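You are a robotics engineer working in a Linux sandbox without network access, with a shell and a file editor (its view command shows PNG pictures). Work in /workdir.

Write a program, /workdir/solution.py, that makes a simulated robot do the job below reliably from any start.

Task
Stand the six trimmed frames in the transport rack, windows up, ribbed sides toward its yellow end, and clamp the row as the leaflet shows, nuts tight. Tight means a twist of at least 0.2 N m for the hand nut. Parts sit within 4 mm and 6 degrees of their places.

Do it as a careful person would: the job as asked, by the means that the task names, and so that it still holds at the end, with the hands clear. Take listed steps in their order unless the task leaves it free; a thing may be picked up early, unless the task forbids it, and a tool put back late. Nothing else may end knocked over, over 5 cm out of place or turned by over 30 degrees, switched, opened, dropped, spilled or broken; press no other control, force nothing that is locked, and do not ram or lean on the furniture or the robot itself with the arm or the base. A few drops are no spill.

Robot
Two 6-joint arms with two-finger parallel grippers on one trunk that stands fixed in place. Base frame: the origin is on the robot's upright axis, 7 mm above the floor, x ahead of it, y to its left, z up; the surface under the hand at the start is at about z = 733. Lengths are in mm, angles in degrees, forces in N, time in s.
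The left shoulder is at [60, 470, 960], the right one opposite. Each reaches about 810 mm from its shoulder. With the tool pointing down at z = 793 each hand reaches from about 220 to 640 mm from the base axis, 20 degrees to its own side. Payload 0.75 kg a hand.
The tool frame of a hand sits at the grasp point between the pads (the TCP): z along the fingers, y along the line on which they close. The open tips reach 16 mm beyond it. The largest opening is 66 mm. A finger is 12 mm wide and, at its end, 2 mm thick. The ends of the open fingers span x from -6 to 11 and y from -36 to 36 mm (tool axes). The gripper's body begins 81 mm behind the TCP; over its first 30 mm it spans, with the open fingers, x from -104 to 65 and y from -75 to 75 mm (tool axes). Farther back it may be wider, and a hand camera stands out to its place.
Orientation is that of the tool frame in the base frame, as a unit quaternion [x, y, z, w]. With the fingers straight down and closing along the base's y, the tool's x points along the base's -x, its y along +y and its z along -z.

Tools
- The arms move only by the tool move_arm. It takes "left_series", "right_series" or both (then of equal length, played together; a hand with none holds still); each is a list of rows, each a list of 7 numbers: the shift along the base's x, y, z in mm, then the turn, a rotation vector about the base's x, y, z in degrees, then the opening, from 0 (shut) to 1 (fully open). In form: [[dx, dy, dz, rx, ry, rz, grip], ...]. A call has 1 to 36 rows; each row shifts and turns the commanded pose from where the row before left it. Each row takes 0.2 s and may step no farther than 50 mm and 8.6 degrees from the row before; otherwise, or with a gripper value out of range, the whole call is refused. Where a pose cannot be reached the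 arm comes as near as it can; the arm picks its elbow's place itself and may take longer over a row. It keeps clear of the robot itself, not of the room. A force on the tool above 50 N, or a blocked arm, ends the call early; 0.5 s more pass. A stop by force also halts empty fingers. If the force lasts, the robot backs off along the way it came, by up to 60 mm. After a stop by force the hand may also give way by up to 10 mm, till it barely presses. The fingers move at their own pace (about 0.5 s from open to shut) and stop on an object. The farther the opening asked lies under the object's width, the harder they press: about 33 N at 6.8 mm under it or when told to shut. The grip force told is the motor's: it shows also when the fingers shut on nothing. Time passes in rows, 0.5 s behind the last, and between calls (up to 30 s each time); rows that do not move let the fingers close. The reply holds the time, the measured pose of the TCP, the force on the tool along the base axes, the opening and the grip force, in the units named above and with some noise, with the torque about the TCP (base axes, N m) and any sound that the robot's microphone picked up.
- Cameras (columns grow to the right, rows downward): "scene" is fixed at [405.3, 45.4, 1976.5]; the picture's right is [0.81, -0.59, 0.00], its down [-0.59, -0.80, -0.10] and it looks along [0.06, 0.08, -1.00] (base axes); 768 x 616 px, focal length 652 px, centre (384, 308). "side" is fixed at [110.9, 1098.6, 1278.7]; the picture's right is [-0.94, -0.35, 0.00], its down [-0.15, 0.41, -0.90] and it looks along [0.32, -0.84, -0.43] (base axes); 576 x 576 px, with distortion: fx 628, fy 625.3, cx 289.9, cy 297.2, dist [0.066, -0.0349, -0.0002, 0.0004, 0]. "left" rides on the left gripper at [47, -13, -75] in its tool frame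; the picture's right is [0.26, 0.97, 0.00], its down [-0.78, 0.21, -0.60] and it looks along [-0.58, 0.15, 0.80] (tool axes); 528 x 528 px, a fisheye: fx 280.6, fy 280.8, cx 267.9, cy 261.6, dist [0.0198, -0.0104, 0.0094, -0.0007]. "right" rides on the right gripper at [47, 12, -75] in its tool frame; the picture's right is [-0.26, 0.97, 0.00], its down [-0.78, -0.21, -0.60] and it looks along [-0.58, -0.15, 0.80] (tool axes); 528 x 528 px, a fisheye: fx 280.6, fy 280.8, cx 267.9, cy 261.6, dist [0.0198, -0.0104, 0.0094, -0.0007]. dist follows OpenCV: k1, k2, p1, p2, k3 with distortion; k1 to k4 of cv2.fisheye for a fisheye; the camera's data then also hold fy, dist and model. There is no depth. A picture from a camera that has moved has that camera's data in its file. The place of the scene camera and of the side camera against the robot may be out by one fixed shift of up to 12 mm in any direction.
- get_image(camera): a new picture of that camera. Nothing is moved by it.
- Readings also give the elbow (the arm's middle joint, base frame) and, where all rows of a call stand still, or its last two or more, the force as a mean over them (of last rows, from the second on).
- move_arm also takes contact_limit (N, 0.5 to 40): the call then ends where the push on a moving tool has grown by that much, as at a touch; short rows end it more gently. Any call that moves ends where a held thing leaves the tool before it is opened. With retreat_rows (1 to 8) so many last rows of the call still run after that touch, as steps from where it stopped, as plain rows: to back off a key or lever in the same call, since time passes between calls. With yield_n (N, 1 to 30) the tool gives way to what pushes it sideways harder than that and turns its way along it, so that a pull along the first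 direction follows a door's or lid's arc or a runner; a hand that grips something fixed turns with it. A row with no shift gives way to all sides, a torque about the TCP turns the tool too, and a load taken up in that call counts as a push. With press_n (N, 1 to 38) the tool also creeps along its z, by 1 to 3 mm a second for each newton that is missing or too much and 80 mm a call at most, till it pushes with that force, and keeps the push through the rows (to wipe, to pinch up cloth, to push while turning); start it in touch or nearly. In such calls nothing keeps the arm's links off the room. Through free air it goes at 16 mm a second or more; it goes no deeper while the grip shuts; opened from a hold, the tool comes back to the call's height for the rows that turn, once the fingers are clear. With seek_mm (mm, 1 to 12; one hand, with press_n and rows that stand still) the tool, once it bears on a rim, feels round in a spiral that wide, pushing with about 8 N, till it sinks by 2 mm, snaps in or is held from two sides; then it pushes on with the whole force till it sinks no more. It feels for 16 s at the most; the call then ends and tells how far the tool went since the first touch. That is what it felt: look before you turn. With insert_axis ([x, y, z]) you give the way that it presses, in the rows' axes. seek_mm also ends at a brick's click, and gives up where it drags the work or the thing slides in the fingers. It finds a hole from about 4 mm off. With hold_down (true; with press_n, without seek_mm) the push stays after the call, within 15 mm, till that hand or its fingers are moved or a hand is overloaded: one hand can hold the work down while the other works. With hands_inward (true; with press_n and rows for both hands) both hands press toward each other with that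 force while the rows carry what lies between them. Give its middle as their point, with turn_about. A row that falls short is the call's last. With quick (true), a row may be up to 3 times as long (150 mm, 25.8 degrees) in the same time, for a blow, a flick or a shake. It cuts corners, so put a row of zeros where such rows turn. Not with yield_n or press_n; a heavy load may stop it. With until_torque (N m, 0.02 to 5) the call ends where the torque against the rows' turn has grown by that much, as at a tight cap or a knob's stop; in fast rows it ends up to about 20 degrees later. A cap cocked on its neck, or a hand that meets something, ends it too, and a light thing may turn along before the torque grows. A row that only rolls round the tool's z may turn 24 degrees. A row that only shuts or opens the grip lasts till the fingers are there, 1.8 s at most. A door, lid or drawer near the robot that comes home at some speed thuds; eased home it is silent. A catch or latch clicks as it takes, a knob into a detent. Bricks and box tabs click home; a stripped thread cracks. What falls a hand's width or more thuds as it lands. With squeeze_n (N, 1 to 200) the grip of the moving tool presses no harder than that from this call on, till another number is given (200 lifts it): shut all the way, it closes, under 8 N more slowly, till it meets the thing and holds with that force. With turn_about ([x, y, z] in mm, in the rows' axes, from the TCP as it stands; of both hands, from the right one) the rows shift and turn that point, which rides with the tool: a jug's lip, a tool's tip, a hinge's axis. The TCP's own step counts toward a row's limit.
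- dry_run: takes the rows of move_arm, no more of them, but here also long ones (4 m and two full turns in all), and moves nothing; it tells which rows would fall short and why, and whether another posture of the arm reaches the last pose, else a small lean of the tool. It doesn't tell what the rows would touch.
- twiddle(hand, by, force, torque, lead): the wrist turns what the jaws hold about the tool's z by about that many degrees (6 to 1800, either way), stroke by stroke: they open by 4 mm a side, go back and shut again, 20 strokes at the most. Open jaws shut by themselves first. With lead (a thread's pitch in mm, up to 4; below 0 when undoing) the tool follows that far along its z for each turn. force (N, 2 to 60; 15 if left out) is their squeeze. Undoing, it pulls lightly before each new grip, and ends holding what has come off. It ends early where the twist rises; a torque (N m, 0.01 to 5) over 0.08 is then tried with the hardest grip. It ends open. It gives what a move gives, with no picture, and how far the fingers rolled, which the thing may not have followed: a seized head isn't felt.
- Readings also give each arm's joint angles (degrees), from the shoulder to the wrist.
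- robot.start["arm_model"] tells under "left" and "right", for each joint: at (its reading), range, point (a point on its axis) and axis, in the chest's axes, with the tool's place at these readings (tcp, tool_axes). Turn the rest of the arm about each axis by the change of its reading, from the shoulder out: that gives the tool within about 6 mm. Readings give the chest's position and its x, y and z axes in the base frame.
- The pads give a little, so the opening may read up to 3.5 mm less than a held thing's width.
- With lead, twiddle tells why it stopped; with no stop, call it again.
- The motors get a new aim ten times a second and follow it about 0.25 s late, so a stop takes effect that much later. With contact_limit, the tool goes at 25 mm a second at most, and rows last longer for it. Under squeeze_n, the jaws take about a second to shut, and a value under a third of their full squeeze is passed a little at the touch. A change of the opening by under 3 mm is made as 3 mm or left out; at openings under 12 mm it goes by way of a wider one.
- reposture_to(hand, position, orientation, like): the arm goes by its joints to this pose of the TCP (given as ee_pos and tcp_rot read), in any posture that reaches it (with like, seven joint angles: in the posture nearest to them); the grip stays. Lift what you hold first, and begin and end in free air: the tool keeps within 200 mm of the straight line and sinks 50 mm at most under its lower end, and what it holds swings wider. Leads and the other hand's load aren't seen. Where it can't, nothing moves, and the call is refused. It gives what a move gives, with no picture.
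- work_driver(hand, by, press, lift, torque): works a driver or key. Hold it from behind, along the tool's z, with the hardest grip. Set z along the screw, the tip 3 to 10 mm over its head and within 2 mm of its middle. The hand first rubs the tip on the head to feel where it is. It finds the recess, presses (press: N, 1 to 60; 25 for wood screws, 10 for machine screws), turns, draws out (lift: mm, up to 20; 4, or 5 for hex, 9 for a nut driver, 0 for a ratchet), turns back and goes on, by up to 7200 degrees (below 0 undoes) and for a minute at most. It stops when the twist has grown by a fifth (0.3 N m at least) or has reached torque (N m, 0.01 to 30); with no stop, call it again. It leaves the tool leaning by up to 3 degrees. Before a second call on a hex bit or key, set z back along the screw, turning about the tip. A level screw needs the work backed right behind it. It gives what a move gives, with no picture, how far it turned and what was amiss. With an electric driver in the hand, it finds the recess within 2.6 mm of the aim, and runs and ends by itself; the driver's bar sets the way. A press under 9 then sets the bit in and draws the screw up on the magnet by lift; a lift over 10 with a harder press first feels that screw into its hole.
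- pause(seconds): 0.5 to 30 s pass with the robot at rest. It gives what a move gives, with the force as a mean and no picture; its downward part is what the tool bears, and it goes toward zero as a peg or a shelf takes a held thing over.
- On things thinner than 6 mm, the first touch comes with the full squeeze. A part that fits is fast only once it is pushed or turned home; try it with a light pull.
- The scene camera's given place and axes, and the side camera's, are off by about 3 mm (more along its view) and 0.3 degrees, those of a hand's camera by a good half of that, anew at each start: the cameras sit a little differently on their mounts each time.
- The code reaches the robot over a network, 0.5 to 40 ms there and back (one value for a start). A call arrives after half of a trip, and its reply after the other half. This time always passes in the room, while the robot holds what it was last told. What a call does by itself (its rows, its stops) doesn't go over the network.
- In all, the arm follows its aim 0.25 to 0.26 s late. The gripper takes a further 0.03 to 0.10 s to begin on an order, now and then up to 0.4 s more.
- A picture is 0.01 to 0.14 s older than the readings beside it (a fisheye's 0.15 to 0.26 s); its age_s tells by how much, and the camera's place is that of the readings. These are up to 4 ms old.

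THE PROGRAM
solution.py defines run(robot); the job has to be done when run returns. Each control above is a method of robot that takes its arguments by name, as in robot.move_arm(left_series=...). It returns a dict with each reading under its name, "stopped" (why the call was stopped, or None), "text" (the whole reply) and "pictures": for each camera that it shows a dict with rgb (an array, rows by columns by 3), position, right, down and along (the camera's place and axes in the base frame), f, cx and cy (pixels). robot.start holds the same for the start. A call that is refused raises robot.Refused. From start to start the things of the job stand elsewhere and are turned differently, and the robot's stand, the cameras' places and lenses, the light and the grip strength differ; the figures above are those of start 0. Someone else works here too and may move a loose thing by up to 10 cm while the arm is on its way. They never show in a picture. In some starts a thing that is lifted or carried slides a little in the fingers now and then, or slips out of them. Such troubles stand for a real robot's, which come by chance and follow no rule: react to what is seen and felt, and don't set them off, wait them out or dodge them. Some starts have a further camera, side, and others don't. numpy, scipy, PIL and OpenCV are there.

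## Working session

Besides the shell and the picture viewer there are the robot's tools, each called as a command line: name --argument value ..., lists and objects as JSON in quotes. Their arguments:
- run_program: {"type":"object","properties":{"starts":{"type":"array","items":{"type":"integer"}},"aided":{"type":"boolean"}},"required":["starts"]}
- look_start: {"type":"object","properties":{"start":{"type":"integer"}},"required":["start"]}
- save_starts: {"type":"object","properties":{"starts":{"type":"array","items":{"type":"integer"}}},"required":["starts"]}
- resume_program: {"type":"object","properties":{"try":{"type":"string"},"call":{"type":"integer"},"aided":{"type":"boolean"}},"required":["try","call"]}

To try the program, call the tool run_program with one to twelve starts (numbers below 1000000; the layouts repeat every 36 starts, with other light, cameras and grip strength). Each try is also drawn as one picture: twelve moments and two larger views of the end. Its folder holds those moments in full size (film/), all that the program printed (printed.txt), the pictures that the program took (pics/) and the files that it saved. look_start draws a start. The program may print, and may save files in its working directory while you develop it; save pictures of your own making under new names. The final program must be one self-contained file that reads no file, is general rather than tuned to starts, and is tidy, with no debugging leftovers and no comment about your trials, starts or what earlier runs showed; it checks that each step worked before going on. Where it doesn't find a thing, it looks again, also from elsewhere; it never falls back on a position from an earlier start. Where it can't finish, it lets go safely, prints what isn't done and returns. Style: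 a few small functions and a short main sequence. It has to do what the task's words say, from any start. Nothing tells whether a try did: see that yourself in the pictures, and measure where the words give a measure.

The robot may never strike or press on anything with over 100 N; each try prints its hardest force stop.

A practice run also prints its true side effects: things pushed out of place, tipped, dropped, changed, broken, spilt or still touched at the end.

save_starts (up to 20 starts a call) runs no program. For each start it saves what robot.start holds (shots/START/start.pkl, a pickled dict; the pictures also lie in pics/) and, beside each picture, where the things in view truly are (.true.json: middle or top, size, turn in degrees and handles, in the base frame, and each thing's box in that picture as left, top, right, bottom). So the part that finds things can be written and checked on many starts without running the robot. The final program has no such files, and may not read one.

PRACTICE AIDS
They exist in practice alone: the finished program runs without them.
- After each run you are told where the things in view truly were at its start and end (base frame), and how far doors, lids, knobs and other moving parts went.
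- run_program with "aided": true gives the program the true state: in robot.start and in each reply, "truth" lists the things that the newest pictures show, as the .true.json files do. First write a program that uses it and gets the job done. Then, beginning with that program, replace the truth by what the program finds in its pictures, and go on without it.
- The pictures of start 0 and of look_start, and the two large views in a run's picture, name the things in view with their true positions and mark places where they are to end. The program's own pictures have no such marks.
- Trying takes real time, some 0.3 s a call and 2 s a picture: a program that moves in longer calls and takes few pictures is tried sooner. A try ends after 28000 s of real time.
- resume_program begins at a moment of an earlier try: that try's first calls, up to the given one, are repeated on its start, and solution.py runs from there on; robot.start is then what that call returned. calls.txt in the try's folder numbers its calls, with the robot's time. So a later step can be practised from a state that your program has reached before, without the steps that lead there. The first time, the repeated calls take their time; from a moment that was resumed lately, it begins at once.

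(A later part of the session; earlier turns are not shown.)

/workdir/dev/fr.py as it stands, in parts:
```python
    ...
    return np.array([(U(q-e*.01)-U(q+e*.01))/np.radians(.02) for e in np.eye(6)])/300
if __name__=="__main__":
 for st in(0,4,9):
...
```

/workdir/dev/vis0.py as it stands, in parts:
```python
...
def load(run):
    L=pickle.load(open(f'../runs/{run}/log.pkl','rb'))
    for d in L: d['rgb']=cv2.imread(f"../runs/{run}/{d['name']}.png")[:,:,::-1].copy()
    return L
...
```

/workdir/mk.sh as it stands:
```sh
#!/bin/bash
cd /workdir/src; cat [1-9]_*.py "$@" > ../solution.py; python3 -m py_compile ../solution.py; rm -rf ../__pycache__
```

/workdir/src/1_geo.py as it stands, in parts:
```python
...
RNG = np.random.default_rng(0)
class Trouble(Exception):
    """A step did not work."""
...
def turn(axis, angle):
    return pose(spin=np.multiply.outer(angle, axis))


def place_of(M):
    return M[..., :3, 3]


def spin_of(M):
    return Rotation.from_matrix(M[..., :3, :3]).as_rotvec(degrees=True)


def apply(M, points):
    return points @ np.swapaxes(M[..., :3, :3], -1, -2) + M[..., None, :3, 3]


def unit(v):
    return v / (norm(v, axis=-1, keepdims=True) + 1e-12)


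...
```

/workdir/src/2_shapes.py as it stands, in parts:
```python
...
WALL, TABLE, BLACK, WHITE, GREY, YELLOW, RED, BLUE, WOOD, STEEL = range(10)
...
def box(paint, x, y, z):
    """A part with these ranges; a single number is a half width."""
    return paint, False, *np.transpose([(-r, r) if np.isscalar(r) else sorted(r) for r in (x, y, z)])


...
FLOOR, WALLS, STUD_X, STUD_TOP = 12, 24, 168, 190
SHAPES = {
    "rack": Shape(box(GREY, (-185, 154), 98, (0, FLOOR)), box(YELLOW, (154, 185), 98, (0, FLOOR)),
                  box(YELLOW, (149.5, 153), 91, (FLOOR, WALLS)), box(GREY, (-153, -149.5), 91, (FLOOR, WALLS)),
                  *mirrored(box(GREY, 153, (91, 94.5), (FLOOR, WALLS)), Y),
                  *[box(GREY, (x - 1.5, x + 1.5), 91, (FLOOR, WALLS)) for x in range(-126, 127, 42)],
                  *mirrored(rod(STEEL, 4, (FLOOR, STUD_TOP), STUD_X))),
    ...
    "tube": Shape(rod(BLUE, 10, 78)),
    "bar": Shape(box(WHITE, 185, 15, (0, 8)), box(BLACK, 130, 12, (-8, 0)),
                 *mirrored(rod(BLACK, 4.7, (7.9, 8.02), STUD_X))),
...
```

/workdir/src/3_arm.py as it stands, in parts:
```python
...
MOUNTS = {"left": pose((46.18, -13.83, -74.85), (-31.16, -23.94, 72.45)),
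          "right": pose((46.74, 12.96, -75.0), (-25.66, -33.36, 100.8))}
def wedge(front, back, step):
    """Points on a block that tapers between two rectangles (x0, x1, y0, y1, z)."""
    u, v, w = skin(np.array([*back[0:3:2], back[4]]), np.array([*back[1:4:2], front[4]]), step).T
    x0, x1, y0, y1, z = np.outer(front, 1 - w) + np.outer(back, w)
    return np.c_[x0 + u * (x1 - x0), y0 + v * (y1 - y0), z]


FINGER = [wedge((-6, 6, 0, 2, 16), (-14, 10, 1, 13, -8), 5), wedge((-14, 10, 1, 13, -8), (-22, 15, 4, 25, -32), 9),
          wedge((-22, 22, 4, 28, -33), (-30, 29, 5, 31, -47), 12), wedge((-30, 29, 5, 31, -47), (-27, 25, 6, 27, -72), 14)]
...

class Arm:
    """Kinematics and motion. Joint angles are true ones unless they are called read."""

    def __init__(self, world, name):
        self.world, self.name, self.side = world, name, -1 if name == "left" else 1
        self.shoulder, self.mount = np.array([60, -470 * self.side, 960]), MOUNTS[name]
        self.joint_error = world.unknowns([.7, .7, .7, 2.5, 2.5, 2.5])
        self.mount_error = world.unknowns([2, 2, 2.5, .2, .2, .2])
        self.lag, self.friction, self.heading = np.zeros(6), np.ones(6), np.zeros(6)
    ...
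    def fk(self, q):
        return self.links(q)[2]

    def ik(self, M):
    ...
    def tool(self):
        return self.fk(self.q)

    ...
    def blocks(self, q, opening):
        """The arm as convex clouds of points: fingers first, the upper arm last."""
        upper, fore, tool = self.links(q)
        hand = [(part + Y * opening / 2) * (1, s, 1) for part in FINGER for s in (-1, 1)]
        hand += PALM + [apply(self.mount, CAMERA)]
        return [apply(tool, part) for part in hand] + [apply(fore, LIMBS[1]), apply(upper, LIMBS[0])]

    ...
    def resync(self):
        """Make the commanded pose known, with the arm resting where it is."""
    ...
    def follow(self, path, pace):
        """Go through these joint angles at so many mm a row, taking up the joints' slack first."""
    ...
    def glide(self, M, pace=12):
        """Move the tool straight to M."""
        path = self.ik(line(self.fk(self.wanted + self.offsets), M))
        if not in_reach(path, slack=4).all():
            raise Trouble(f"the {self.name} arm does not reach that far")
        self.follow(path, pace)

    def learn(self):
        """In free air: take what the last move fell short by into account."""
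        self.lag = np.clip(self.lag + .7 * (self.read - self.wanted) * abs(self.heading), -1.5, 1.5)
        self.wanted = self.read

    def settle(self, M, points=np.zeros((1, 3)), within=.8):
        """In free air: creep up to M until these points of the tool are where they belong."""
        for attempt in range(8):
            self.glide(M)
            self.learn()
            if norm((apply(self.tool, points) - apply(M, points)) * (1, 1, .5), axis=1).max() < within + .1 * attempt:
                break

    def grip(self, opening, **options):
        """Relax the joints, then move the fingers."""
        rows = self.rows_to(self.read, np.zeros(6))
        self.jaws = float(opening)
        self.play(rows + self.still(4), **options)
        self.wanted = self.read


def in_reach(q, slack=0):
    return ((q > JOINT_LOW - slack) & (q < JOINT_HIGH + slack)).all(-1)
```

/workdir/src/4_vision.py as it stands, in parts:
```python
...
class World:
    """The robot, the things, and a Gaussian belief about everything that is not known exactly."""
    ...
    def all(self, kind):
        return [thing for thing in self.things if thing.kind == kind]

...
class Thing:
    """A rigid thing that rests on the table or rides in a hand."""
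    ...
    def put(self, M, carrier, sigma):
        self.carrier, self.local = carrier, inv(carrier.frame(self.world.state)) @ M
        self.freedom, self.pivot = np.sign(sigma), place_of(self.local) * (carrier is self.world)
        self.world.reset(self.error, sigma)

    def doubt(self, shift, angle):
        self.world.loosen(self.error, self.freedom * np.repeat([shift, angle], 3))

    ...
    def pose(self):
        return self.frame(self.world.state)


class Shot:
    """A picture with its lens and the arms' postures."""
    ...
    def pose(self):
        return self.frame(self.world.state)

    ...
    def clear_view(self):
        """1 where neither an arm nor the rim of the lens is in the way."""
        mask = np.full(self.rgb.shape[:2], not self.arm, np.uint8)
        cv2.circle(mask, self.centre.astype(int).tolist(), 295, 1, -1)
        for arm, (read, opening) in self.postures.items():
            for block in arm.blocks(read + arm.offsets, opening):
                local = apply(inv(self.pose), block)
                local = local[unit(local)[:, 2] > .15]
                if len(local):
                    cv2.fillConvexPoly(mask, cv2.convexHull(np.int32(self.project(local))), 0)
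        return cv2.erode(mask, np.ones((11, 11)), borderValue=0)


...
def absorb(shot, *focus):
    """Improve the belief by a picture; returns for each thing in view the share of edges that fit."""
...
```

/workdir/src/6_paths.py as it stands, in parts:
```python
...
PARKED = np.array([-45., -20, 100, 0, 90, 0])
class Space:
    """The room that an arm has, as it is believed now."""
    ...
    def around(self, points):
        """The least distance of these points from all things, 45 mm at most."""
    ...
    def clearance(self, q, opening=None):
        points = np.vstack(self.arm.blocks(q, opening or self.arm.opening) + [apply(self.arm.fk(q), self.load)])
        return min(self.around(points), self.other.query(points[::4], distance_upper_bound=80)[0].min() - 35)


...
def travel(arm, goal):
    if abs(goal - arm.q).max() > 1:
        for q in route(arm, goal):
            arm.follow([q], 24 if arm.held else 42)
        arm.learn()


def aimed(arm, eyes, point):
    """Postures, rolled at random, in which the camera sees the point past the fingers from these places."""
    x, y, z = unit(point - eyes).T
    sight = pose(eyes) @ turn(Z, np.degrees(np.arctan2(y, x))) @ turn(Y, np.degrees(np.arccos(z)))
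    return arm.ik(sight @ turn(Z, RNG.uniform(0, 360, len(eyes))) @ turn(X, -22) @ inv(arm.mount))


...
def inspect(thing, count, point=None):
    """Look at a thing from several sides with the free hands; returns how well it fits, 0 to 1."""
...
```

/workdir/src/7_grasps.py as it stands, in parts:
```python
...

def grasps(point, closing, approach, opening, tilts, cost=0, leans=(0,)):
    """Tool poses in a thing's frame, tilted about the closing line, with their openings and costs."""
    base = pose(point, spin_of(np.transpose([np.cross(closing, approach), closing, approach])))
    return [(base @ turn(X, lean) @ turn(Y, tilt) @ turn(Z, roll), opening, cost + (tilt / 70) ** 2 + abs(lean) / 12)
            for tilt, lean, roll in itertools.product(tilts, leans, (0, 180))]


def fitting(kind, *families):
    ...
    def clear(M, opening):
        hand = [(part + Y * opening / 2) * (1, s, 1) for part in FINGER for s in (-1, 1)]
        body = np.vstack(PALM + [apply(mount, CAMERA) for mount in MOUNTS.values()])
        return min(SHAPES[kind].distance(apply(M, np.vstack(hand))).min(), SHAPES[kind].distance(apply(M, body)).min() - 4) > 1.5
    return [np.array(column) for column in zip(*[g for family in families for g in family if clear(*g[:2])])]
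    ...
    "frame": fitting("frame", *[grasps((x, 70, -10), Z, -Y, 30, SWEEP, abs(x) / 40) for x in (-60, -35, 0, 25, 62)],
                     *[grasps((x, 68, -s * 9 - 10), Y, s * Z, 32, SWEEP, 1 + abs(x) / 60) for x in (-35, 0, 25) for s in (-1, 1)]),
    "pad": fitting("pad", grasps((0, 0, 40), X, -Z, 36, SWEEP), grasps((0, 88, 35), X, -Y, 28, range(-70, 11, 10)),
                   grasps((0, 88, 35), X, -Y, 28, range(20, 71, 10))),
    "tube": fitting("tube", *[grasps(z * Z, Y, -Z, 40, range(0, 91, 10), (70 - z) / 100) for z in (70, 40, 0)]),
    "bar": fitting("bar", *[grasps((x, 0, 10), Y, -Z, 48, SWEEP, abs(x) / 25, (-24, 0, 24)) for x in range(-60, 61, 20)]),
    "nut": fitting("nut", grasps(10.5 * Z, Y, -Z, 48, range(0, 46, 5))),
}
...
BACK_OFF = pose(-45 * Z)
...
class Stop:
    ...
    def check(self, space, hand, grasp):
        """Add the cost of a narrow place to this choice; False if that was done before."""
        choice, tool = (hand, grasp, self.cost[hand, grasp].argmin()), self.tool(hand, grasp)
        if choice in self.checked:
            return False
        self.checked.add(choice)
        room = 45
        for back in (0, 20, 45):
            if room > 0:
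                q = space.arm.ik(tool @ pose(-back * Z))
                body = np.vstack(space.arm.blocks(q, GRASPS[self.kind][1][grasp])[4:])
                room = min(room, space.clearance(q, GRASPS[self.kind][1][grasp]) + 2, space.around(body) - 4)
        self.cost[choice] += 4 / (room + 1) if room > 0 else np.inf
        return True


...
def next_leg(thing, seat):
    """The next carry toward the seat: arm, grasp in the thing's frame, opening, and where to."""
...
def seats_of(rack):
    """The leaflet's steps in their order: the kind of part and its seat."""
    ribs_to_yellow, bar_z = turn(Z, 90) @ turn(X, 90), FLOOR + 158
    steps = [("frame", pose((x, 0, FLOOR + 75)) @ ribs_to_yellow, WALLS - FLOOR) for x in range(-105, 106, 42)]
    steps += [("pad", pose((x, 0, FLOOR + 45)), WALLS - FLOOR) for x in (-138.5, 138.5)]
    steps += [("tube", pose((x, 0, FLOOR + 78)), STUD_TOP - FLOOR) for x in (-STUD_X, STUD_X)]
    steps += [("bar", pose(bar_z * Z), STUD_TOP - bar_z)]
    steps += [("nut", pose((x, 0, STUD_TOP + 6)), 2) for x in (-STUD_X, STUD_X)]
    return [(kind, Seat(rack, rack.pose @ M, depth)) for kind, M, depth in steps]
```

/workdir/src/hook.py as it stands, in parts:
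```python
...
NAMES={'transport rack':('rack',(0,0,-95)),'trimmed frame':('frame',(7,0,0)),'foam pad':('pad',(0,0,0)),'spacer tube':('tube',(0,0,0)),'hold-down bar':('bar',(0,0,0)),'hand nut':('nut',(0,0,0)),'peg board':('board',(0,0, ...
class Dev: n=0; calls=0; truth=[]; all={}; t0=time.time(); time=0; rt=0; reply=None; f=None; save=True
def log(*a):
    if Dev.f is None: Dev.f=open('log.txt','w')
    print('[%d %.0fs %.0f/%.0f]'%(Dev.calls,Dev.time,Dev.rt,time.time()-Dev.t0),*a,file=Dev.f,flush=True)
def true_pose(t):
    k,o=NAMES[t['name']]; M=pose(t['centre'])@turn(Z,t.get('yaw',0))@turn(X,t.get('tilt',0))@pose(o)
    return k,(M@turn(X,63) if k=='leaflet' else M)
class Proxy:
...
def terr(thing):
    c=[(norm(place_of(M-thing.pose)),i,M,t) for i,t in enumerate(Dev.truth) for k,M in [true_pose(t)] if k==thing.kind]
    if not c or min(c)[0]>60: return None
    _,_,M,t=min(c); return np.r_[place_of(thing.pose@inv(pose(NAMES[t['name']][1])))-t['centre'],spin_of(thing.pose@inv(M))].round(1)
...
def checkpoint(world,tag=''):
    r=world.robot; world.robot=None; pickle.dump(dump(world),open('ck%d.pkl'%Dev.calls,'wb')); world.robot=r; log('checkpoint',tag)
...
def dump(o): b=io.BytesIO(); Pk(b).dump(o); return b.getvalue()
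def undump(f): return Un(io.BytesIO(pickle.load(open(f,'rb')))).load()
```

View /workdir/dev/m.png

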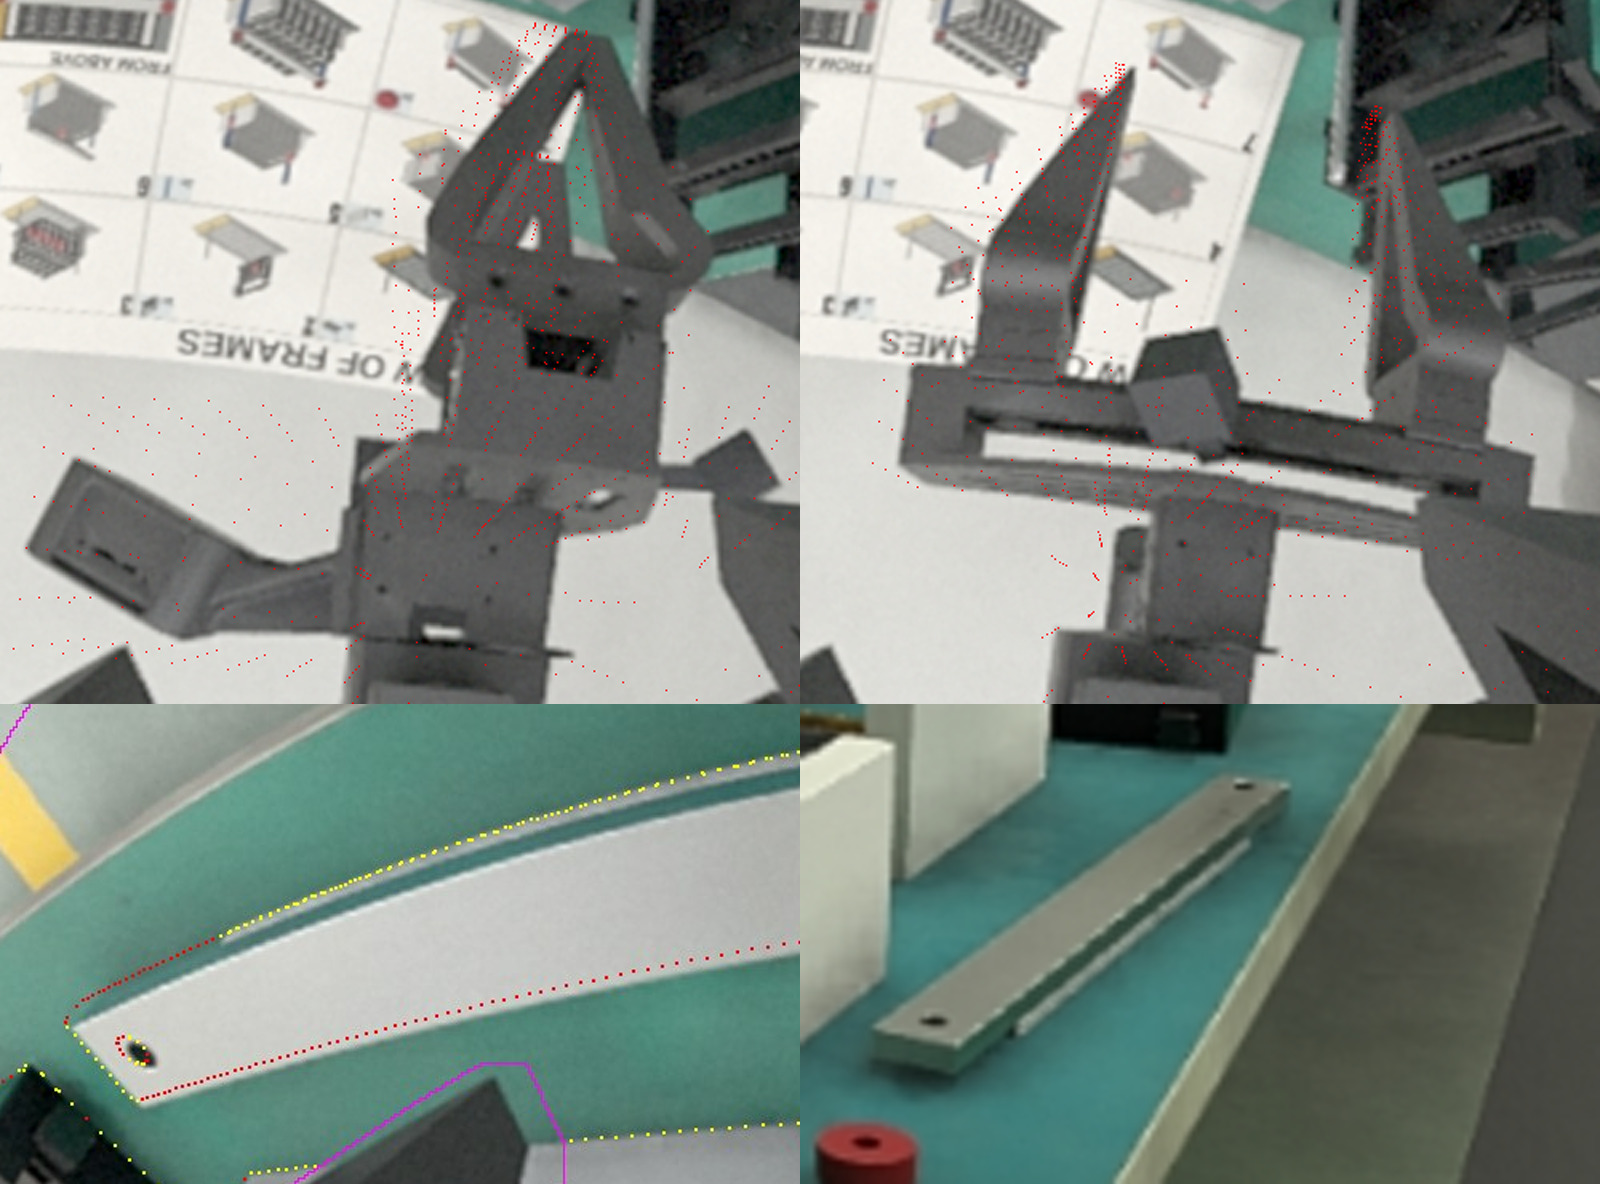

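```bash
cd /workdir/src; cat > ../dev/ed.py <<'E'
def rep(f,*pairs):
    f='/workdir/src/'+f; s=open(f).read()
    for a,b in zip(pairs[::2],pairs[1::2]):
        assert s.count(a)==1,(s.count(a),a); s=s.replace(a,b)
    open(f,'w').write(s)
def between(f,a,b,new):
    f='/workdir/src/'+f; s=open(f).read(); i=s.index(a); j=s.index(b,i+1) if b else len(s); open(f,'w').write(s[:i]+new+s[j:])
E
PYTHONPATH=../dev python3 - <<'E'
from ed import *
between('3_arm.py','FINGER = ','class Arm','''FINGER = [wedge((-6, 6, 0, 2, 16), (-13, 13, 1, 11, -8), 5),
          wedge((-13, 13, 1, 11, -8), (-28, 28, 5, 28, -46), 10),
          wedge((-29, 29, 5, 29, -48), (-26, 26, 6, 27, -72), 14)]
PALM = [wedge((-21, 21, -75, 75, -73), (-21, 21, -75, 75, -102), 15),
        wedge((-30, 30, -26, 26, -102), (-25, 25, -30, 30, -220), 20),
        wedge((-104, -30, -23, 23, -99), (-114, -30, -23, 23, -150), 16)]
CAMERA = wedge((-13, 13, -13, 13, -1), (-13, 13, -13, 13, -26), 14)
LIMBS = [wedge((-25, 25, -30, 30, 60), (-25, 90, -35, 35, 325), 40),
         wedge((-22, 22, -30, 30, 0), (-22, 22, -30, 30, 300), 24)]


''')
rep('4_vision.py','local = local[unit(local)[:, 2] > .15]','local = local[(unit(local)[:, 2] > .4) & (local[:, 2] > 12)]')
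rep('2_shapes.py','box(WHITE, 185, 15, (0, 8)), box(BLACK, 130, 12, (-8, 0)),','box(WHITE, 185, 15, (7.6, 8)), box(TABLE, 185, 15, (-2, 7.5)), box(WHITE, 126, 12, (-8, -2)),')
E
cat > 5_find.py <<'E'
def survey(world, rack):
    """Pictures from high above the table, first toward the rack so that they calibrate the arms."""
    shots = []
    for arm in world.arms:
        middle = place_of(rack.pose)
        for x, y, lead, roll in ((330, 200, 1, -100), (400, 80, 1, 0), (520, 220, 1, 120), (540, 340, .3, 90),
                                 (520, 470, 0, 30), (400, 560, .2, 0), (330, 400, .2, -40)):
            eye = np.array([x, -arm.side * y, middle[2] + 400])
            point = middle + (1 - lead) * (eye - middle) * (.5, 1, 0)
            postures = aimed(arm, eye + RNG.normal(size=(300, 3)) * 10, point)
            postures = sorted(postures[in_reach(postures)], key=lambda q: abs(q[5] - roll))
            lowest = lambda q: np.vstack(arm.blocks(q, 66)[:-1])[:, 2].min() - middle[2]
            high = (q for q in postures if min(map(lowest, np.linspace(arm.q, q, 12)[1:])) > 290)
            for q in itertools.islice(high, 1):
                arm.follow([q], 48)
                arm.learn()
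                shots.append(Shot(world, arm))
                absorb(shots[-1], rack)
    return shots


E
cat > 8_skills.py <<'E'
# ---------------------------------------------------------------- taking and putting

ON_TABLE, IN_HAND, IN_RACK = [2, 2, 0, 0, 0, 1.5], [1.5, 1.5, 1.5, 2, 4, 2], [1.5, 1.5, 3, 1.5, 1.5, 1]


def hold_of(arm):
    return inv(arm.held.pose) @ arm.tool


def pick(arm, thing, hold, opening):
    travel(arm.other, PARKED)
    arm.grip(opening)
    travel(arm, arm.ik(thing.pose @ hold @ BACK_OFF))
    absorb(Shot(arm.world, arm), thing)
    arm.settle(thing.pose @ hold @ pose(-24 * Z), within=1.5)
    arm.settle(thing.pose @ hold, within=1.2)
    arm.grip(0)
    log('gripped', arm.opening, place_of(inv(thing.pose) @ arm.tool) - place_of(hold))
    if arm.opening < 4:
        raise Trouble(f"the fingers missed the {thing.kind}")
    thing.put(thing.pose, arm, IN_HAND)
    arm.held = thing
    arm.glide(pose(45 * Z) @ arm.tool, 8)
    log('lifted', arm.read - arm.wanted, place_of(arm.fk(arm.read) - arm.fk(arm.wanted)))
    arm.learn()
    absorb(Shot(arm.world, arm), thing)


def above(arm, seat, height):
    return pose(height * Z) @ seat.pose @ hold_of(arm)


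def lower(arm, seat):
    thing = arm.held
    foot = thing.shape.corners[np.argsort(apply(seat.pose, thing.shape.corners)[:, 2])[:4]]
    arm.settle(above(arm, seat, seat.depth + 9), within=2)
    arm.settle(above(arm, seat, seat.depth + 4), apply(inv(hold_of(arm)), foot))
    log('hover', place_of(thing.pose - seat.pose), spin_of(thing.pose @ inv(seat.pose)))
    for height in sorted({max(seat.depth - 10, -3), -3}, reverse=True):
        arm.glide(above(arm, seat, height), 4 if seat.depth < 50 or height > 0 else 12)
        log('down', height, place_of(thing.pose - seat.pose), spin_of(thing.pose @ inv(seat.pose)), arm.read - arm.wanted)
        if (thing.pose - seat.pose)[2, 3] > max(height, 0) + 5:
            return False
    return True


def let_go(arm, opening, sigma):
    thing, M = arm.held, arm.held.pose
    arm.grip(opening)
    thing.put(M, arm.world, sigma)
    arm.held = None
    arm.glide(arm.tool @ BACK_OFF)
    arm.learn()


def put_down(arm, seat, opening):
    thing = arm.held
    travel(arm, arm.ik(above(arm, seat, seat.depth + 18)))
    for attempt in range(3):
        thing.doubt(1, 2)
        inspect(thing, 2)
        absorb(Shot(arm.world, arm), thing)
        log('in hand', arm.world.state[thing.error])
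        if lower(arm, seat):
            break
        arm.glide(above(arm, seat, seat.depth + 18))
    if thing.kind != 'nut' or not seat.depth:
        let_go(arm, opening, IN_RACK)


E
cat > exp.py <<'E'
def setup(robot):
    world=World(robot)
    for arm in world.arms: arm.resync(); arm.follow([arm.ik(pose(Z*(1100-arm.tool[2,3]))@arm.tool),PARKED],48); arm.learn()
    shot=Shot(world); T=[true_pose(t) for t in Dev.all.values()]; K=[M for k,M in T if k=='rack'][0]; world.state[world.height]=K[2,3]-740
    rack=Thing(world,'rack',K,[5,5,0,0,0,2]); absorb(shot,rack)
    shots=[shot]+survey(world,rack)
    for s in shots: s.rgb=np.uint8(s.rgb)
    world.robot=None; pickle.dump(dump((world,shots,list(Dev.all.values()))),open('survey.pkl','wb')); world.robot=robot
    for s in shots: s.rgb=np.float32(s.rgb)
    for t in Dev.all.values():
        k,M=true_pose(t)
        if k!='rack': Thing(world,k,pose(Z*(rack.pose-K)[2,3])@M,[3,3,0,0,0,2])
    for s in shots: absorb(s)
    Dev.truth=list(Dev.all.values())
    for t in world.things: log(t.kind,terr(t))
    log(world.state[:37]); log(np.sqrt(np.diag(world.cov))[:37])
    world.area=Delaunay(np.vstack([apply(t.pose,t.shape.corners)[:,:2] for t in world.things]))
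    return world
def run(robot):
  try:
    robot=Proxy(robot)
    if robot.start['time']>0:
        world=undump(RESUME); world.robot=robot; Dev.calls=int(RESUME.split('ck')[-1][:-4])
        for t in world.things: t.shape=SHAPES[t.kind]
    else: world=setup(robot)
    for i,(kind,seat) in enumerate(seats_of(world.all('rack')[0])):
        if any(t.seat==i for t in world.things) or i not in STEPS: continue
        checkpoint(world,(i,kind))
        thing=min((t for t in world.all(kind) if t.seat is None),key=lambda t:norm(place_of(t.pose-seat.pose))+1000*((t.pose[1,3]>-150)!=(i<4))*(kind=='frame'))
        for leg in range(3):
            inspect(thing,1)
            arm,hold,opening,target=next_leg(thing,seat); log('LEG',kind,arm.name,place_of(hold),hold[:3,2],hold[:3,1],place_of(target.pose),target.depth)
            pick(arm,thing,hold,opening); put_down(arm,target,opening)
            if target.depth: break
        thing.seat=i
        if kind=='nut': break
        inspect(thing,1); log('SEATED',place_of(thing.pose-target.pose),spin_of(thing.pose@inv(target.pose)))
    checkpoint(world,'end')
  except Exception: log(traceback.format_exc()); print(traceback.format_exc()[-800:])
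STEPS=[0,5,6,8,9,10,11]
E
../mk.sh hook.py exp.py
```

```text
(no output)
```

run_program --starts '[9]' --aided true

```text
start 9: the program ran to its end; ended at 316 s after 122 calls; force stops 0; side effects: none; picture: runs/010_start9/film.png
truly, at the start (base frame, mm): transport rack middle [487.0, 42.0, 840.0], turned -81.0 degrees; trimmed frame middle [422.0, 261.0, 820.0], turned 12.0 degrees; trimmed frame middle [493.0, 387.0, 820.0], turned -169.0 degrees; trimmed frame middle [406.0, 431.0, 820.0], turned 11.0 degrees; trimmed frame middle [468.0, 539.0, 820.0], turned -148.0 degrees; trimmed frame middle [401.0, -287.0, 763.0], turned -76.0 degrees; trimmed frame middle [683.0, -267.0, 763.0], turned 179.0 degrees; foam pad middle [304.0, 118.0, 790.0], turned 14.0 degrees; spacer tube middle [230.0, 462.0, 833.0], turned -92.0 degrees; foam pad middle [362.0, -74.0, 790.0], turned 6.0 degrees; spacer tube middle [228.0, 402.0, 833.0], turned -92.0 degrees; hold-down bar middle [271.0, 16.0, 753.0], turned -80.0 degrees; hand nut middle [222.0, 283.0, 753.0], turned 9.0 degrees; hand nut middle [330.0, 343.0, 753.0], turned -173.0 degrees; peg board middle [229.0, 432.0, 765.0], turned -92.0 degrees
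truly, at the end (base frame, mm): transport rack middle [487.0, 42.0, 840.0], turned -81.0 degrees; trimmed frame middle [465.0, 144.0, 833.0], turned 9.0 degrees; trimmed frame middle [493.0, 387.0, 820.0], turned -169.0 degrees; trimmed frame middle [406.0, 431.0, 820.0], turned 11.0 degrees; trimmed frame middle [468.0, 539.0, 820.0], turned -148.0 degrees; trimmed frame middle [497.0, -62.0, 833.0], turned 9.0 degrees; trimmed frame middle [683.0, -267.0, 763.0], turned 179.0 degrees; foam pad middle [304.0, 118.0, 790.0], turned 14.0 degrees; spacer tube middle [230.0, 462.0, 833.0], turned -92.0 degrees; foam pad middle [362.0, -74.0, 790.0], turned 6.0 degrees; spacer tube middle [228.0, 402.0, 833.0], turned -92.0 degrees; hold-down bar middle [271.0, 16.0, 753.0], turned -80.0 degrees; hand nut middle [222.0, 283.0, 753.0], turned 9.0 degrees; hand nut middle [330.0, 343.0, 753.0], turned -173.0 degrees; peg board middle [229.0, 432.0, 765.0], turned -92.0 degrees; leaflet middle [736.0, 134.0, 878.0], turned -66.0 degrees
Traceback (most recent call last):
  File "solution.py", line 1048, in run
    arm,hold,opening,target=next_leg(thing,seat); log('LEG',kind,arm.name,place_of(hold),hold[:3,2],hold[:3,1],place_of(target.pose),target.depth)
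                            ~~~~~~~~^^^^^^^^^^^^
  File "solution.py", line 869, in next_leg
    raise Trouble(f"there is no way to take the {thing.kind} to its place")
<run_path>.Trouble: there is no way to take the pad to its place
```

```bash
cd /workdir; tail -n +31 runs/010_start9/log.txt | cut -c1-220
```

```text
[35 86s 48/59] rack [ 2.   1.1  2.7 -0.  -0.   0.2]
[35 86s 48/59] frame [ 1.7  1.9  2.7  0.   0.  -0. ]
[35 86s 48/59] frame [ 1.3  1.2  2.7 -0.   0.   0.3]
[35 86s 48/59] frame [ 2.   1.8  2.7  0.  -0.   0.1]
[35 86s 48/59] frame [ 2.   1.9  2.7 -0.  -0.  -0.5]
[35 86s 48/59] frame [ 0.7  0.2  2.7 -0.  -0.   0.2]
[35 86s 48/59] frame [ 2.1  0.4  2.7 -0.   0.  -0.3]
[35 86s 48/59] pad [ 0.8  0.8  2.7  0.   0.  -0.4]
[35 86s 48/59] tube [0.6 1.3 2.7 0.  0.  0.1]
[35 86s 48/59] pad [ 1.7  1.   2.7 -0.  -0.   0.1]
[35 86s 48/59] tube [ 0.6  0.9  2.7  0.  -0.   0.3]
[35 86s 48/59] bar [ 1.   0.3  2.7  0.   0.  -0.4]
[35 86s 48/59] nut [1.3 0.9 2.7 0.  0.  0. ]
[35 86s 48/59] nut [ 2.1  1.7  2.7 -0.  -0.   0. ]
[35 86s 48/59] board [-0.   1.2  2.7 -0.  -0.   0.7]
[35 86s 48/59] leaflet [-11.6  -5.   27.7  -0.    0.    0. ]
[35 86s 48/59] [ 7.73 -1.99  1.04 -0.11  0.07 -0.18 -0.17 -0.13 -0.09 -0.23  0.02 -0.    0.07 -0.3   0.05  0.06  0.57 -0.81  2.69  1.42  1.26 -6.01 -0.13  0.13  0.06 -0.48 -0.06 -0.18  2.01 -0.44  0.73 -0.95  2.83
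  0.31 -0.39  0.16  0.13]
[35 86s 48/59] [0.7  1.59 1.64 0.89 0.09 0.09 0.08 0.27 0.28 0.27 0.05 0.05 0.05 0.05 0.08 0.11 0.04 0.08 0.21 0.31 0.34 0.65 0.04 0.12 0.16 0.05 0.1  0.14 0.04 0.09 0.21 0.33 0.39 0.65 0.04 0.12 0.16]
[35 86s 48/59] checkpoint (0, 'frame')
[37 97s 54/66] v031 left ra8 *fr7 fr7 fr9 fr9 fr9 pa8 pa6 ba9 nu8 le9 d197 moved 1.0 0.1 err [2.1 1.1 2.4 0.  0.  0. ]
[37 97s 54/71] LEG frame left [  0.  70. -10.] [ 0.34 -0.94  0.  ] [-0. -0. -1.] [472.39 146.55 834.37] 12
[42 113s 62/80] v032 left ra6 *fr9 fr2 fr7 fr8 nu7 le9 d192 moved 0.8 0.0 err [1.9 0.8 1.7 0.  0.  0. ]
[45 118s 65/83] gripped 16.3 [ 0.13 -0.34 -0.79]
[46 121s 68/85] lifted [-0.03  0.23  0.02  0.67 -0.04 -0.3 ] [-1.16 -1.09 -2.24]
[47 121s 69/87] v033 left ra7 *fr9 fr6 fr8 fr9 nu9 le9 d146 moved 1.0 0.4 err [ 2.1  0.4  1.6  0.6  0.8 -0.4]
[54 146s 87/108] v034 right ra8 *fr8 fr9 fr9 fr9 pa9 tu8 bo9 le1 d205 moved 2.5 1.0 err [ 1.5  2.2  0.7  1.1 -0.3  0.3]
[61 172s 107/130] v035 right ra8 *fr8 fr9 fr9 pa9 pa8 nu7 le9 d212 moved 0.8 0.8 err [ 1.6  1.4  0.7  0.3 -0.4  0.4]
[62 172s 108/132] v036 left ra8 *fr5 fr9 fr9 fr9 le9 d146 moved 0.4 0.1 err [ 1.6  1.   0.8  0.2 -0.4  0.3]
[62 172s 108/132] in hand [ 0.25  2.03  0.13  0.23 -0.29  0.18]
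[64 176s 111/135] hover [ 0.2   0.46 15.86] [-0.    0.2  -0.05]
[65 178s 113/137] down 2 [-0.92  0.21  1.72] [ 0.25 -0.02 -0.1 ] [ 0.15 -0.01  0.08 -0.22  0.12  0.1 ]
[66 179s 115/138] down -3 [ 1.14 -0.1   1.37] [ 0.08 -0.59 -0.26] [ 0.14 -0.44  0.01 -0.5   0.08  0.03]
[71 190s 121/147] v037 left ra9 *fr8 fr4 fr9 fr9 pa9 tu9 pa6 tu9 ba7 nu7 bo7 le9 d206 moved 2.7 1.5 err [ 2.1  0.6 -1.4 -0.3  0.8  0.3]
[71 190s 121/147] SEATED [ 1.2   0.02 -1.32] [-0.34  0.81  0.2 ]
[71 190s 121/147] checkpoint (5, 'frame')
[75 203s 127/155] v038 right ra7 *fr6 pa9 ba9 d146 moved 0.5 0.0 err [ 0.9 -0.3  0.6 -0.  -0.   0.2]
[75 203s 127/160] LEG frame right [-35.  68.  -1.] [ 0.17 -0.   -0.98] [-0.  1. -0.] [506.03 -61.46 832.63] 12
[79 225s 137/170] v039 right *fr5 fr9 d168 moved 0.4 0.0 err [ 0.9  0.   0.5 -0.  -0.   0.2]
[82 230s 140/173] gripped 14.5 [ 0.57 -0.29  0.32]
[83 233s 142/175] lifted [ 0.03  0.48 -0.15 -0.16  0.07  0.13] [-0.29 -0.5  -3.14]
[84 233s 142/176] v040 right *fr8 fr9 d136 moved 1.4 1.2 err [ 0.6  1.5 -0.1 -1.2 -0.6  0.4]
[90 260s 164/202] v041 left ra8 fr7 *fr9 fr9 pa9 le9 d240 moved 0.9 1.1 err [ 2.2  1.  -0.2 -0.8  0.6  0.1]
[93 267s 170/209] v042 left ra9 *fr9 fr9 pa8 le9 d216 moved 0.5 0.1 err [ 2.7  0.8 -0.2 -0.8  0.6  0.2]
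[94 267s 172/211] v043 right ra7 fr6 fr7 *fr7 pa7 d135 moved 0.2 0.1 err [ 2.6  0.7 -0.4 -0.7  0.6  0.1]
[94 267s 172/211] in hand [ 0.1  -0.03 -0.96  0.06 -0.31  0.39]
[101 277s 178/217] hover [-0.65  0.1  15.5 ] [0.04 0.2  0.12]
[102 279s 180/219] down 2 [1.09 2.04 8.58] [ 0.32 -0.62  0.43] [ 0.05 -0.41 -0.5  -0.36  0.17  0.3 ]
[105 285s 184/225] v044 left ra9 *fr9 fr9 pa9 le6 d229 moved 0.9 0.7 err [ 2.9  0.9 -0.7 -0.6  0.   0. ]
[109 295s 192/234] v045 left ra9 fr6 *fr7 fr6 pa9 le0 d223 moved 0.5 0.1 err [ 3.   0.5 -0.9 -0.7  0.1 -0.1]
[110 295s 193/236] v046 right ra7 fr2 fr6 *fr7 d135 moved 0.4 0.1 err [ 2.7  0.5 -1.1 -0.7  0.  -0.2]
[110 295s 193/236] in hand [ 0.15  0.21 -1.05  0.77 -0.73  0.43]
[113 300s 196/239] hover [-0.58 -0.16 15.35] [-0.11 -0.1   0.  ]
[114 302s 198/240] down 2 [ 0.04 -0.21  1.62] [-0.24 -0.11 -0.02] [ 0.02 -0.07  0.05 -0.14 -0.21 -0.06]
[115 303s 199/241] down -3 [0.68 0.28 0.48] [ 0.17 -0.04 -0.1 ] [ 0.   -0.37  0.02  0.1  -0.06  0.24]
[120 312s 204/248] v047 right ra6 fr8 fr9 fr9 *fr7 fr9 le7 d196 moved 1.6 0.7 err [ 2.2  0.7  0.2  0.1 -0.1  0.8]
[120 312s 204/248] SEATED [-0.84  0.69  1.22] [ 0.07 -0.06  0.57]
[120 312s 204/248] checkpoint (6, 'pad')
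[122 316s 206/252] v048 left ra8 fr7 fr9 fr9 *pa8 tu9 pa4 tu9 ba9 nu7 nu7 bo9 le9 d195 moved 0.6 0.2 err [ 2.   0.1 -0.   0.  -0.  -0.2]
[122 316s 206/255] Traceback (most recent call last):
  File "solution.py", line 1048, in run
    arm,hold,opening,target=next_leg(thing,seat); log('LEG',kind,arm.name,place_of(hold),hold[:3,2],hold[:3,1],place_of(target.pose),target.depth)
                            ~~~~~~~~^^^^^^^^^^^^
  File "solution.py", line 869, in next_leg
    raise Trouble(f"there is no way to take the {thing.kind} to its place")
<run_path>.Trouble: there is no way to take the pad to its place
```

```bash
cd /workdir/src; PYTHONPATH=../dev python3 - <<'E'
from ed import *
between('7_grasps.py','def grasps(','ROUND =','''SPARE = 6


def grasps(point, closing, approach, width, tilts, cost=0, leans=(0,)):
    """Tool poses in a thing's frame, tilted about the closing line, with their widths and costs."""
    base = pose(point, spin_of(np.transpose([np.cross(closing, approach), closing, approach])))
    return [(base @ turn(X, lean) @ turn(Y, tilt) @ turn(Z, roll), width, cost + (tilt / 70) ** 2 + abs(lean) / 12)
            for tilt, lean, roll in itertools.product(tilts, leans, (0, 180))]


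def fitting(kind, *families):
    """Those grasps in which the open hand is clear of the thing itself."""
    body, distance = np.vstack(PALM + [apply(mount, CAMERA) for mount in MOUNTS.values()]), SHAPES[kind].distance
    good = [(M, width, cost) for M, width, cost in itertools.chain(*families) if distance(apply(M, body)).min() > 6
            and distance(apply(M, np.vstack(fingers(width + SPARE) + fingers(width + 2 * SPARE)))).min() > 1.5]
    return [np.array(column) for column in zip(*good)]


SWEEP = range(-60, 61, 10)
GRASPS = {
    "frame": fitting("frame", *[grasps((x, 72, -10), Z, -Y, 16, SWEEP, abs(x) / 40) for x in (-60, -35, 0, 25, 62)],
                     *[grasps((x, 68, -s * 9 - 10), Y, s * Z, 14.5, SWEEP, 1 + abs(x) / 60)
                       for x in (-35, 0, 25) for s in (-1, 1)]),
    "pad": fitting("pad", grasps((0, 0, 42), X, -Z, 20, SWEEP),
                   grasps((0, 86, 43), X, -unit(Y + Z), 20, range(-30, 41, 10))),
    "tube": fitting("tube", *[grasps(z * Z, Y, -Z, 20, range(0, 91, 10), (70 - z) / 100) for z in (70, 40, 0)]),
    "bar": fitting("bar", *[grasps((x, 0, 11), Y, -Z, 30, SWEEP, abs(x) / 25, (-20, 0, 20)) for x in range(-60, 61, 20)]),
    "nut": fitting("nut", grasps(10.5 * Z, Y, -Z, 30, range(0, 46, 5))),
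}
''')
rep('7_grasps.py','''                body = np.vstack(space.arm.blocks(q, GRASPS[self.kind][1][grasp])[4:])
                room = min(room, space.clearance(q, GRASPS[self.kind][1][grasp]) + 2, space.around(body) - 4)''','''                body = np.vstack(space.arm.blocks(q, opening)[4:])
                room = min(room, space.clearance(q, opening) - .5, space.around(body) - 5)''','        room = 45\n','        room, opening = 45, GRASPS[self.kind][1][grasp] + SPARE\n',
'''pose((x, 0, FLOOR + 45)), WALLS - FLOOR) for x in (-138.5, 138.5)]''','''pose((s * 138.2, 0, FLOOR + .7), s * 4.5 * Y) @ pose(45 * Z), WALLS - FLOOR) for s in (-1, 1)]''',
"base @ turn(X, lean) @ turn(Y, tilt) @ turn(Z, roll), width","base @ turn(X, lean) @ turn(Y, tilt) @ pose(-9 * Z, roll * Z), width",
"(x, 72, -10)","(x, 67, -10)","(x, 68, -s * 9 - 10)","(x, 68, -s * 3 - 10)","(0, 0, 42)","(0, 0, 33)","(0, 86, 43)","(0, 80, 37)","(x, 0, 11)","(x, 0, 3)","10.5 * Z","2.5 * Z","(70 - z) / 100) for z in (70, 40, 0)","(68 - z) / 100) for z in (68, 40, 0)")
rep('3_arm.py','''        hand = [(part + Y * opening / 2) * (1, s, 1) for part in FINGER for s in (-1, 1)]
        hand += PALM + [apply(self.mount, CAMERA)]
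''','''        hand = fingers(opening) + PALM + [apply(self.mount, CAMERA)]
''','class Arm:','''def fingers(opening):
    return [(part + Y * opening / 2) * (1, side, 1) for part in FINGER for side in (-1, 1)]


class Arm:''')
rep('8_skills.py','''def pick(arm, thing, hold, opening):
    travel(arm.other, PARKED)
    arm.grip(opening)
''','''def roomy_opening(arm, thing, tool, width):
    """The opening that leaves the fingers most room, on their inner and their outer sides."""
    space = Space(arm, thing)
    return max(width + np.arange(SPARE, 21, 2), key=lambda opening: min(
        (opening - width) / 2, 1 + space.around(apply(tool, np.vstack(fingers(opening))) + 8 * Z)))


def pick(arm, thing, hold, width):
    travel(arm.other, PARKED)
    arm.grip(roomy_opening(arm, thing, thing.pose @ hold, width))
''','''def let_go(arm, opening, sigma):
    thing, M = arm.held, arm.held.pose
    arm.grip(opening)''','''def let_go(arm, width, sigma):
    thing, M = arm.held, arm.held.pose
    arm.grip(roomy_opening(arm, thing, arm.tool, width))''')
E
cat > ../dev/fake.py <<'E'
import sys,glob,json,pickle,os
src=''.join(open(f).read() for f in sorted(glob.glob('/workdir/src/[1-9]_*.py')))+open('/workdir/src/hook.py').read()
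open('/tmp/fake_src.py','w').write(src); exec(compile(src,'/tmp/fake_src.py','exec'))
def log(*a): pass
class FR:
    def __init__(s,i): s.start=pickle.load(open(f'/workdir/shots/{i}/start.pkl','rb')); s.t=0
def play(self,rows,**k):
    self.world.robot.t+=.2*len(rows)+.5*(1+len(rows)//36); self.read=self.wanted; self.opening=max(self.jaws,16)
def fake_world(i):
    w=World(FR(i)); th={}
    for f in glob.glob(f'/workdir/shots/{i}/pics/*.true.json'):
        for t in json.load(open(f))['things']:
            if t['name'] in NAMES and abs(t['centre'][1])<750: th[t['name'],tuple(t['centre'])]=true_pose(t)
    w.state[w.height]=[M for k,M in th.values() if k=='rack'][0][2,3]-740
    for k,M in th.values(): Thing(w,k,M,[1,1,0,0,0,1])
    w.area=Delaunay(np.vstack([apply(t.pose,t.shape.corners)[:,:2] for t in w.things]))
    for a in w.arms: a.read=a.wanted=PARKED; a.command=a.fk(PARKED)
    return w
if __name__=='__main__':
  Arm.play=play
  class Shot:
    def __init__(s,w,arm=None): s.pose=arm.tool@arm.mount
  def absorb(shot,*f): return {t:1 for t in f}
  for st in eval(sys.argv[1]):
    w=fake_world(st); out=[]; t0=time.time()
    for i,(kind,seat) in enumerate(seats_of(w.all('rack')[0])):
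        thing=min((t for t in w.all(kind) if t.seat is None),key=lambda t:(inv(seat.base.pose)@t.pose)[0,3]//2000*1000*(kind=='frame')+norm(place_of(t.pose-seat.pose)))
        o=kind[:2]+':'
        try:
          for leg in range(4):
            arm,hold,width,target=next_leg(thing,seat); T=target.pose@hold
            o+=arm.name[0].upper()+'%d'%np.degrees(np.arccos(-T[2,2]*.999999))+('v' if abs(T[2,1])>.7 else 'l' if abs(T[2,1])>.2 else '')+('@%d'%abs((hold@pose(9*Z))[0,3]*1.001) if kind in('bar','frame') else '')
            if len(sys.argv)>2: pick(arm,thing,hold,width); put_down(arm,target,width); arm.held=None
            thing.put(target.pose,w,ON_TABLE)
            if target.depth: break
        except Trouble as e: o+='XXX'+str(e)[-9:]
        for a in w.arms: a.held=None
        thing.put(seat.pose@(pose(-45*Z)@turn(Y,4.5*(13-2*i))@pose(45*Z) if kind=='pad' else pose()),w,ON_TABLE); thing.seat=i; out.append(o)
    print(st,' '.join(out),'%.0fs %.0f'%(time.time()-t0,w.robot.t),flush=True)
E
sed -i 's/^STEPS=.*/STEPS=[6,8,9,10,11]; RESUME="\/workdir\/runs\/010_start9\/ck120.pkl"/' exp.py; ../mk.sh hook.py exp.py; cd ../dev; export OMP_NUM_THREADS=1; timeout 100 python3 fake.py '[9]'; (python3 fake.py 'range(36)' > fake.txt 2>&1 &) ; tail -n 4 ../runs/010_start9/calls.txt; head -3 ../runs/010_start9/calls.txt
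```

```text
119 311.7 s move_arm
120 311.7 s get_image
121 316.3 s move_arm
122 316.3 s get_image
1 0.8 s reposture_to
2 6.3 s move_arm
3 7.0 s reposture_to
```

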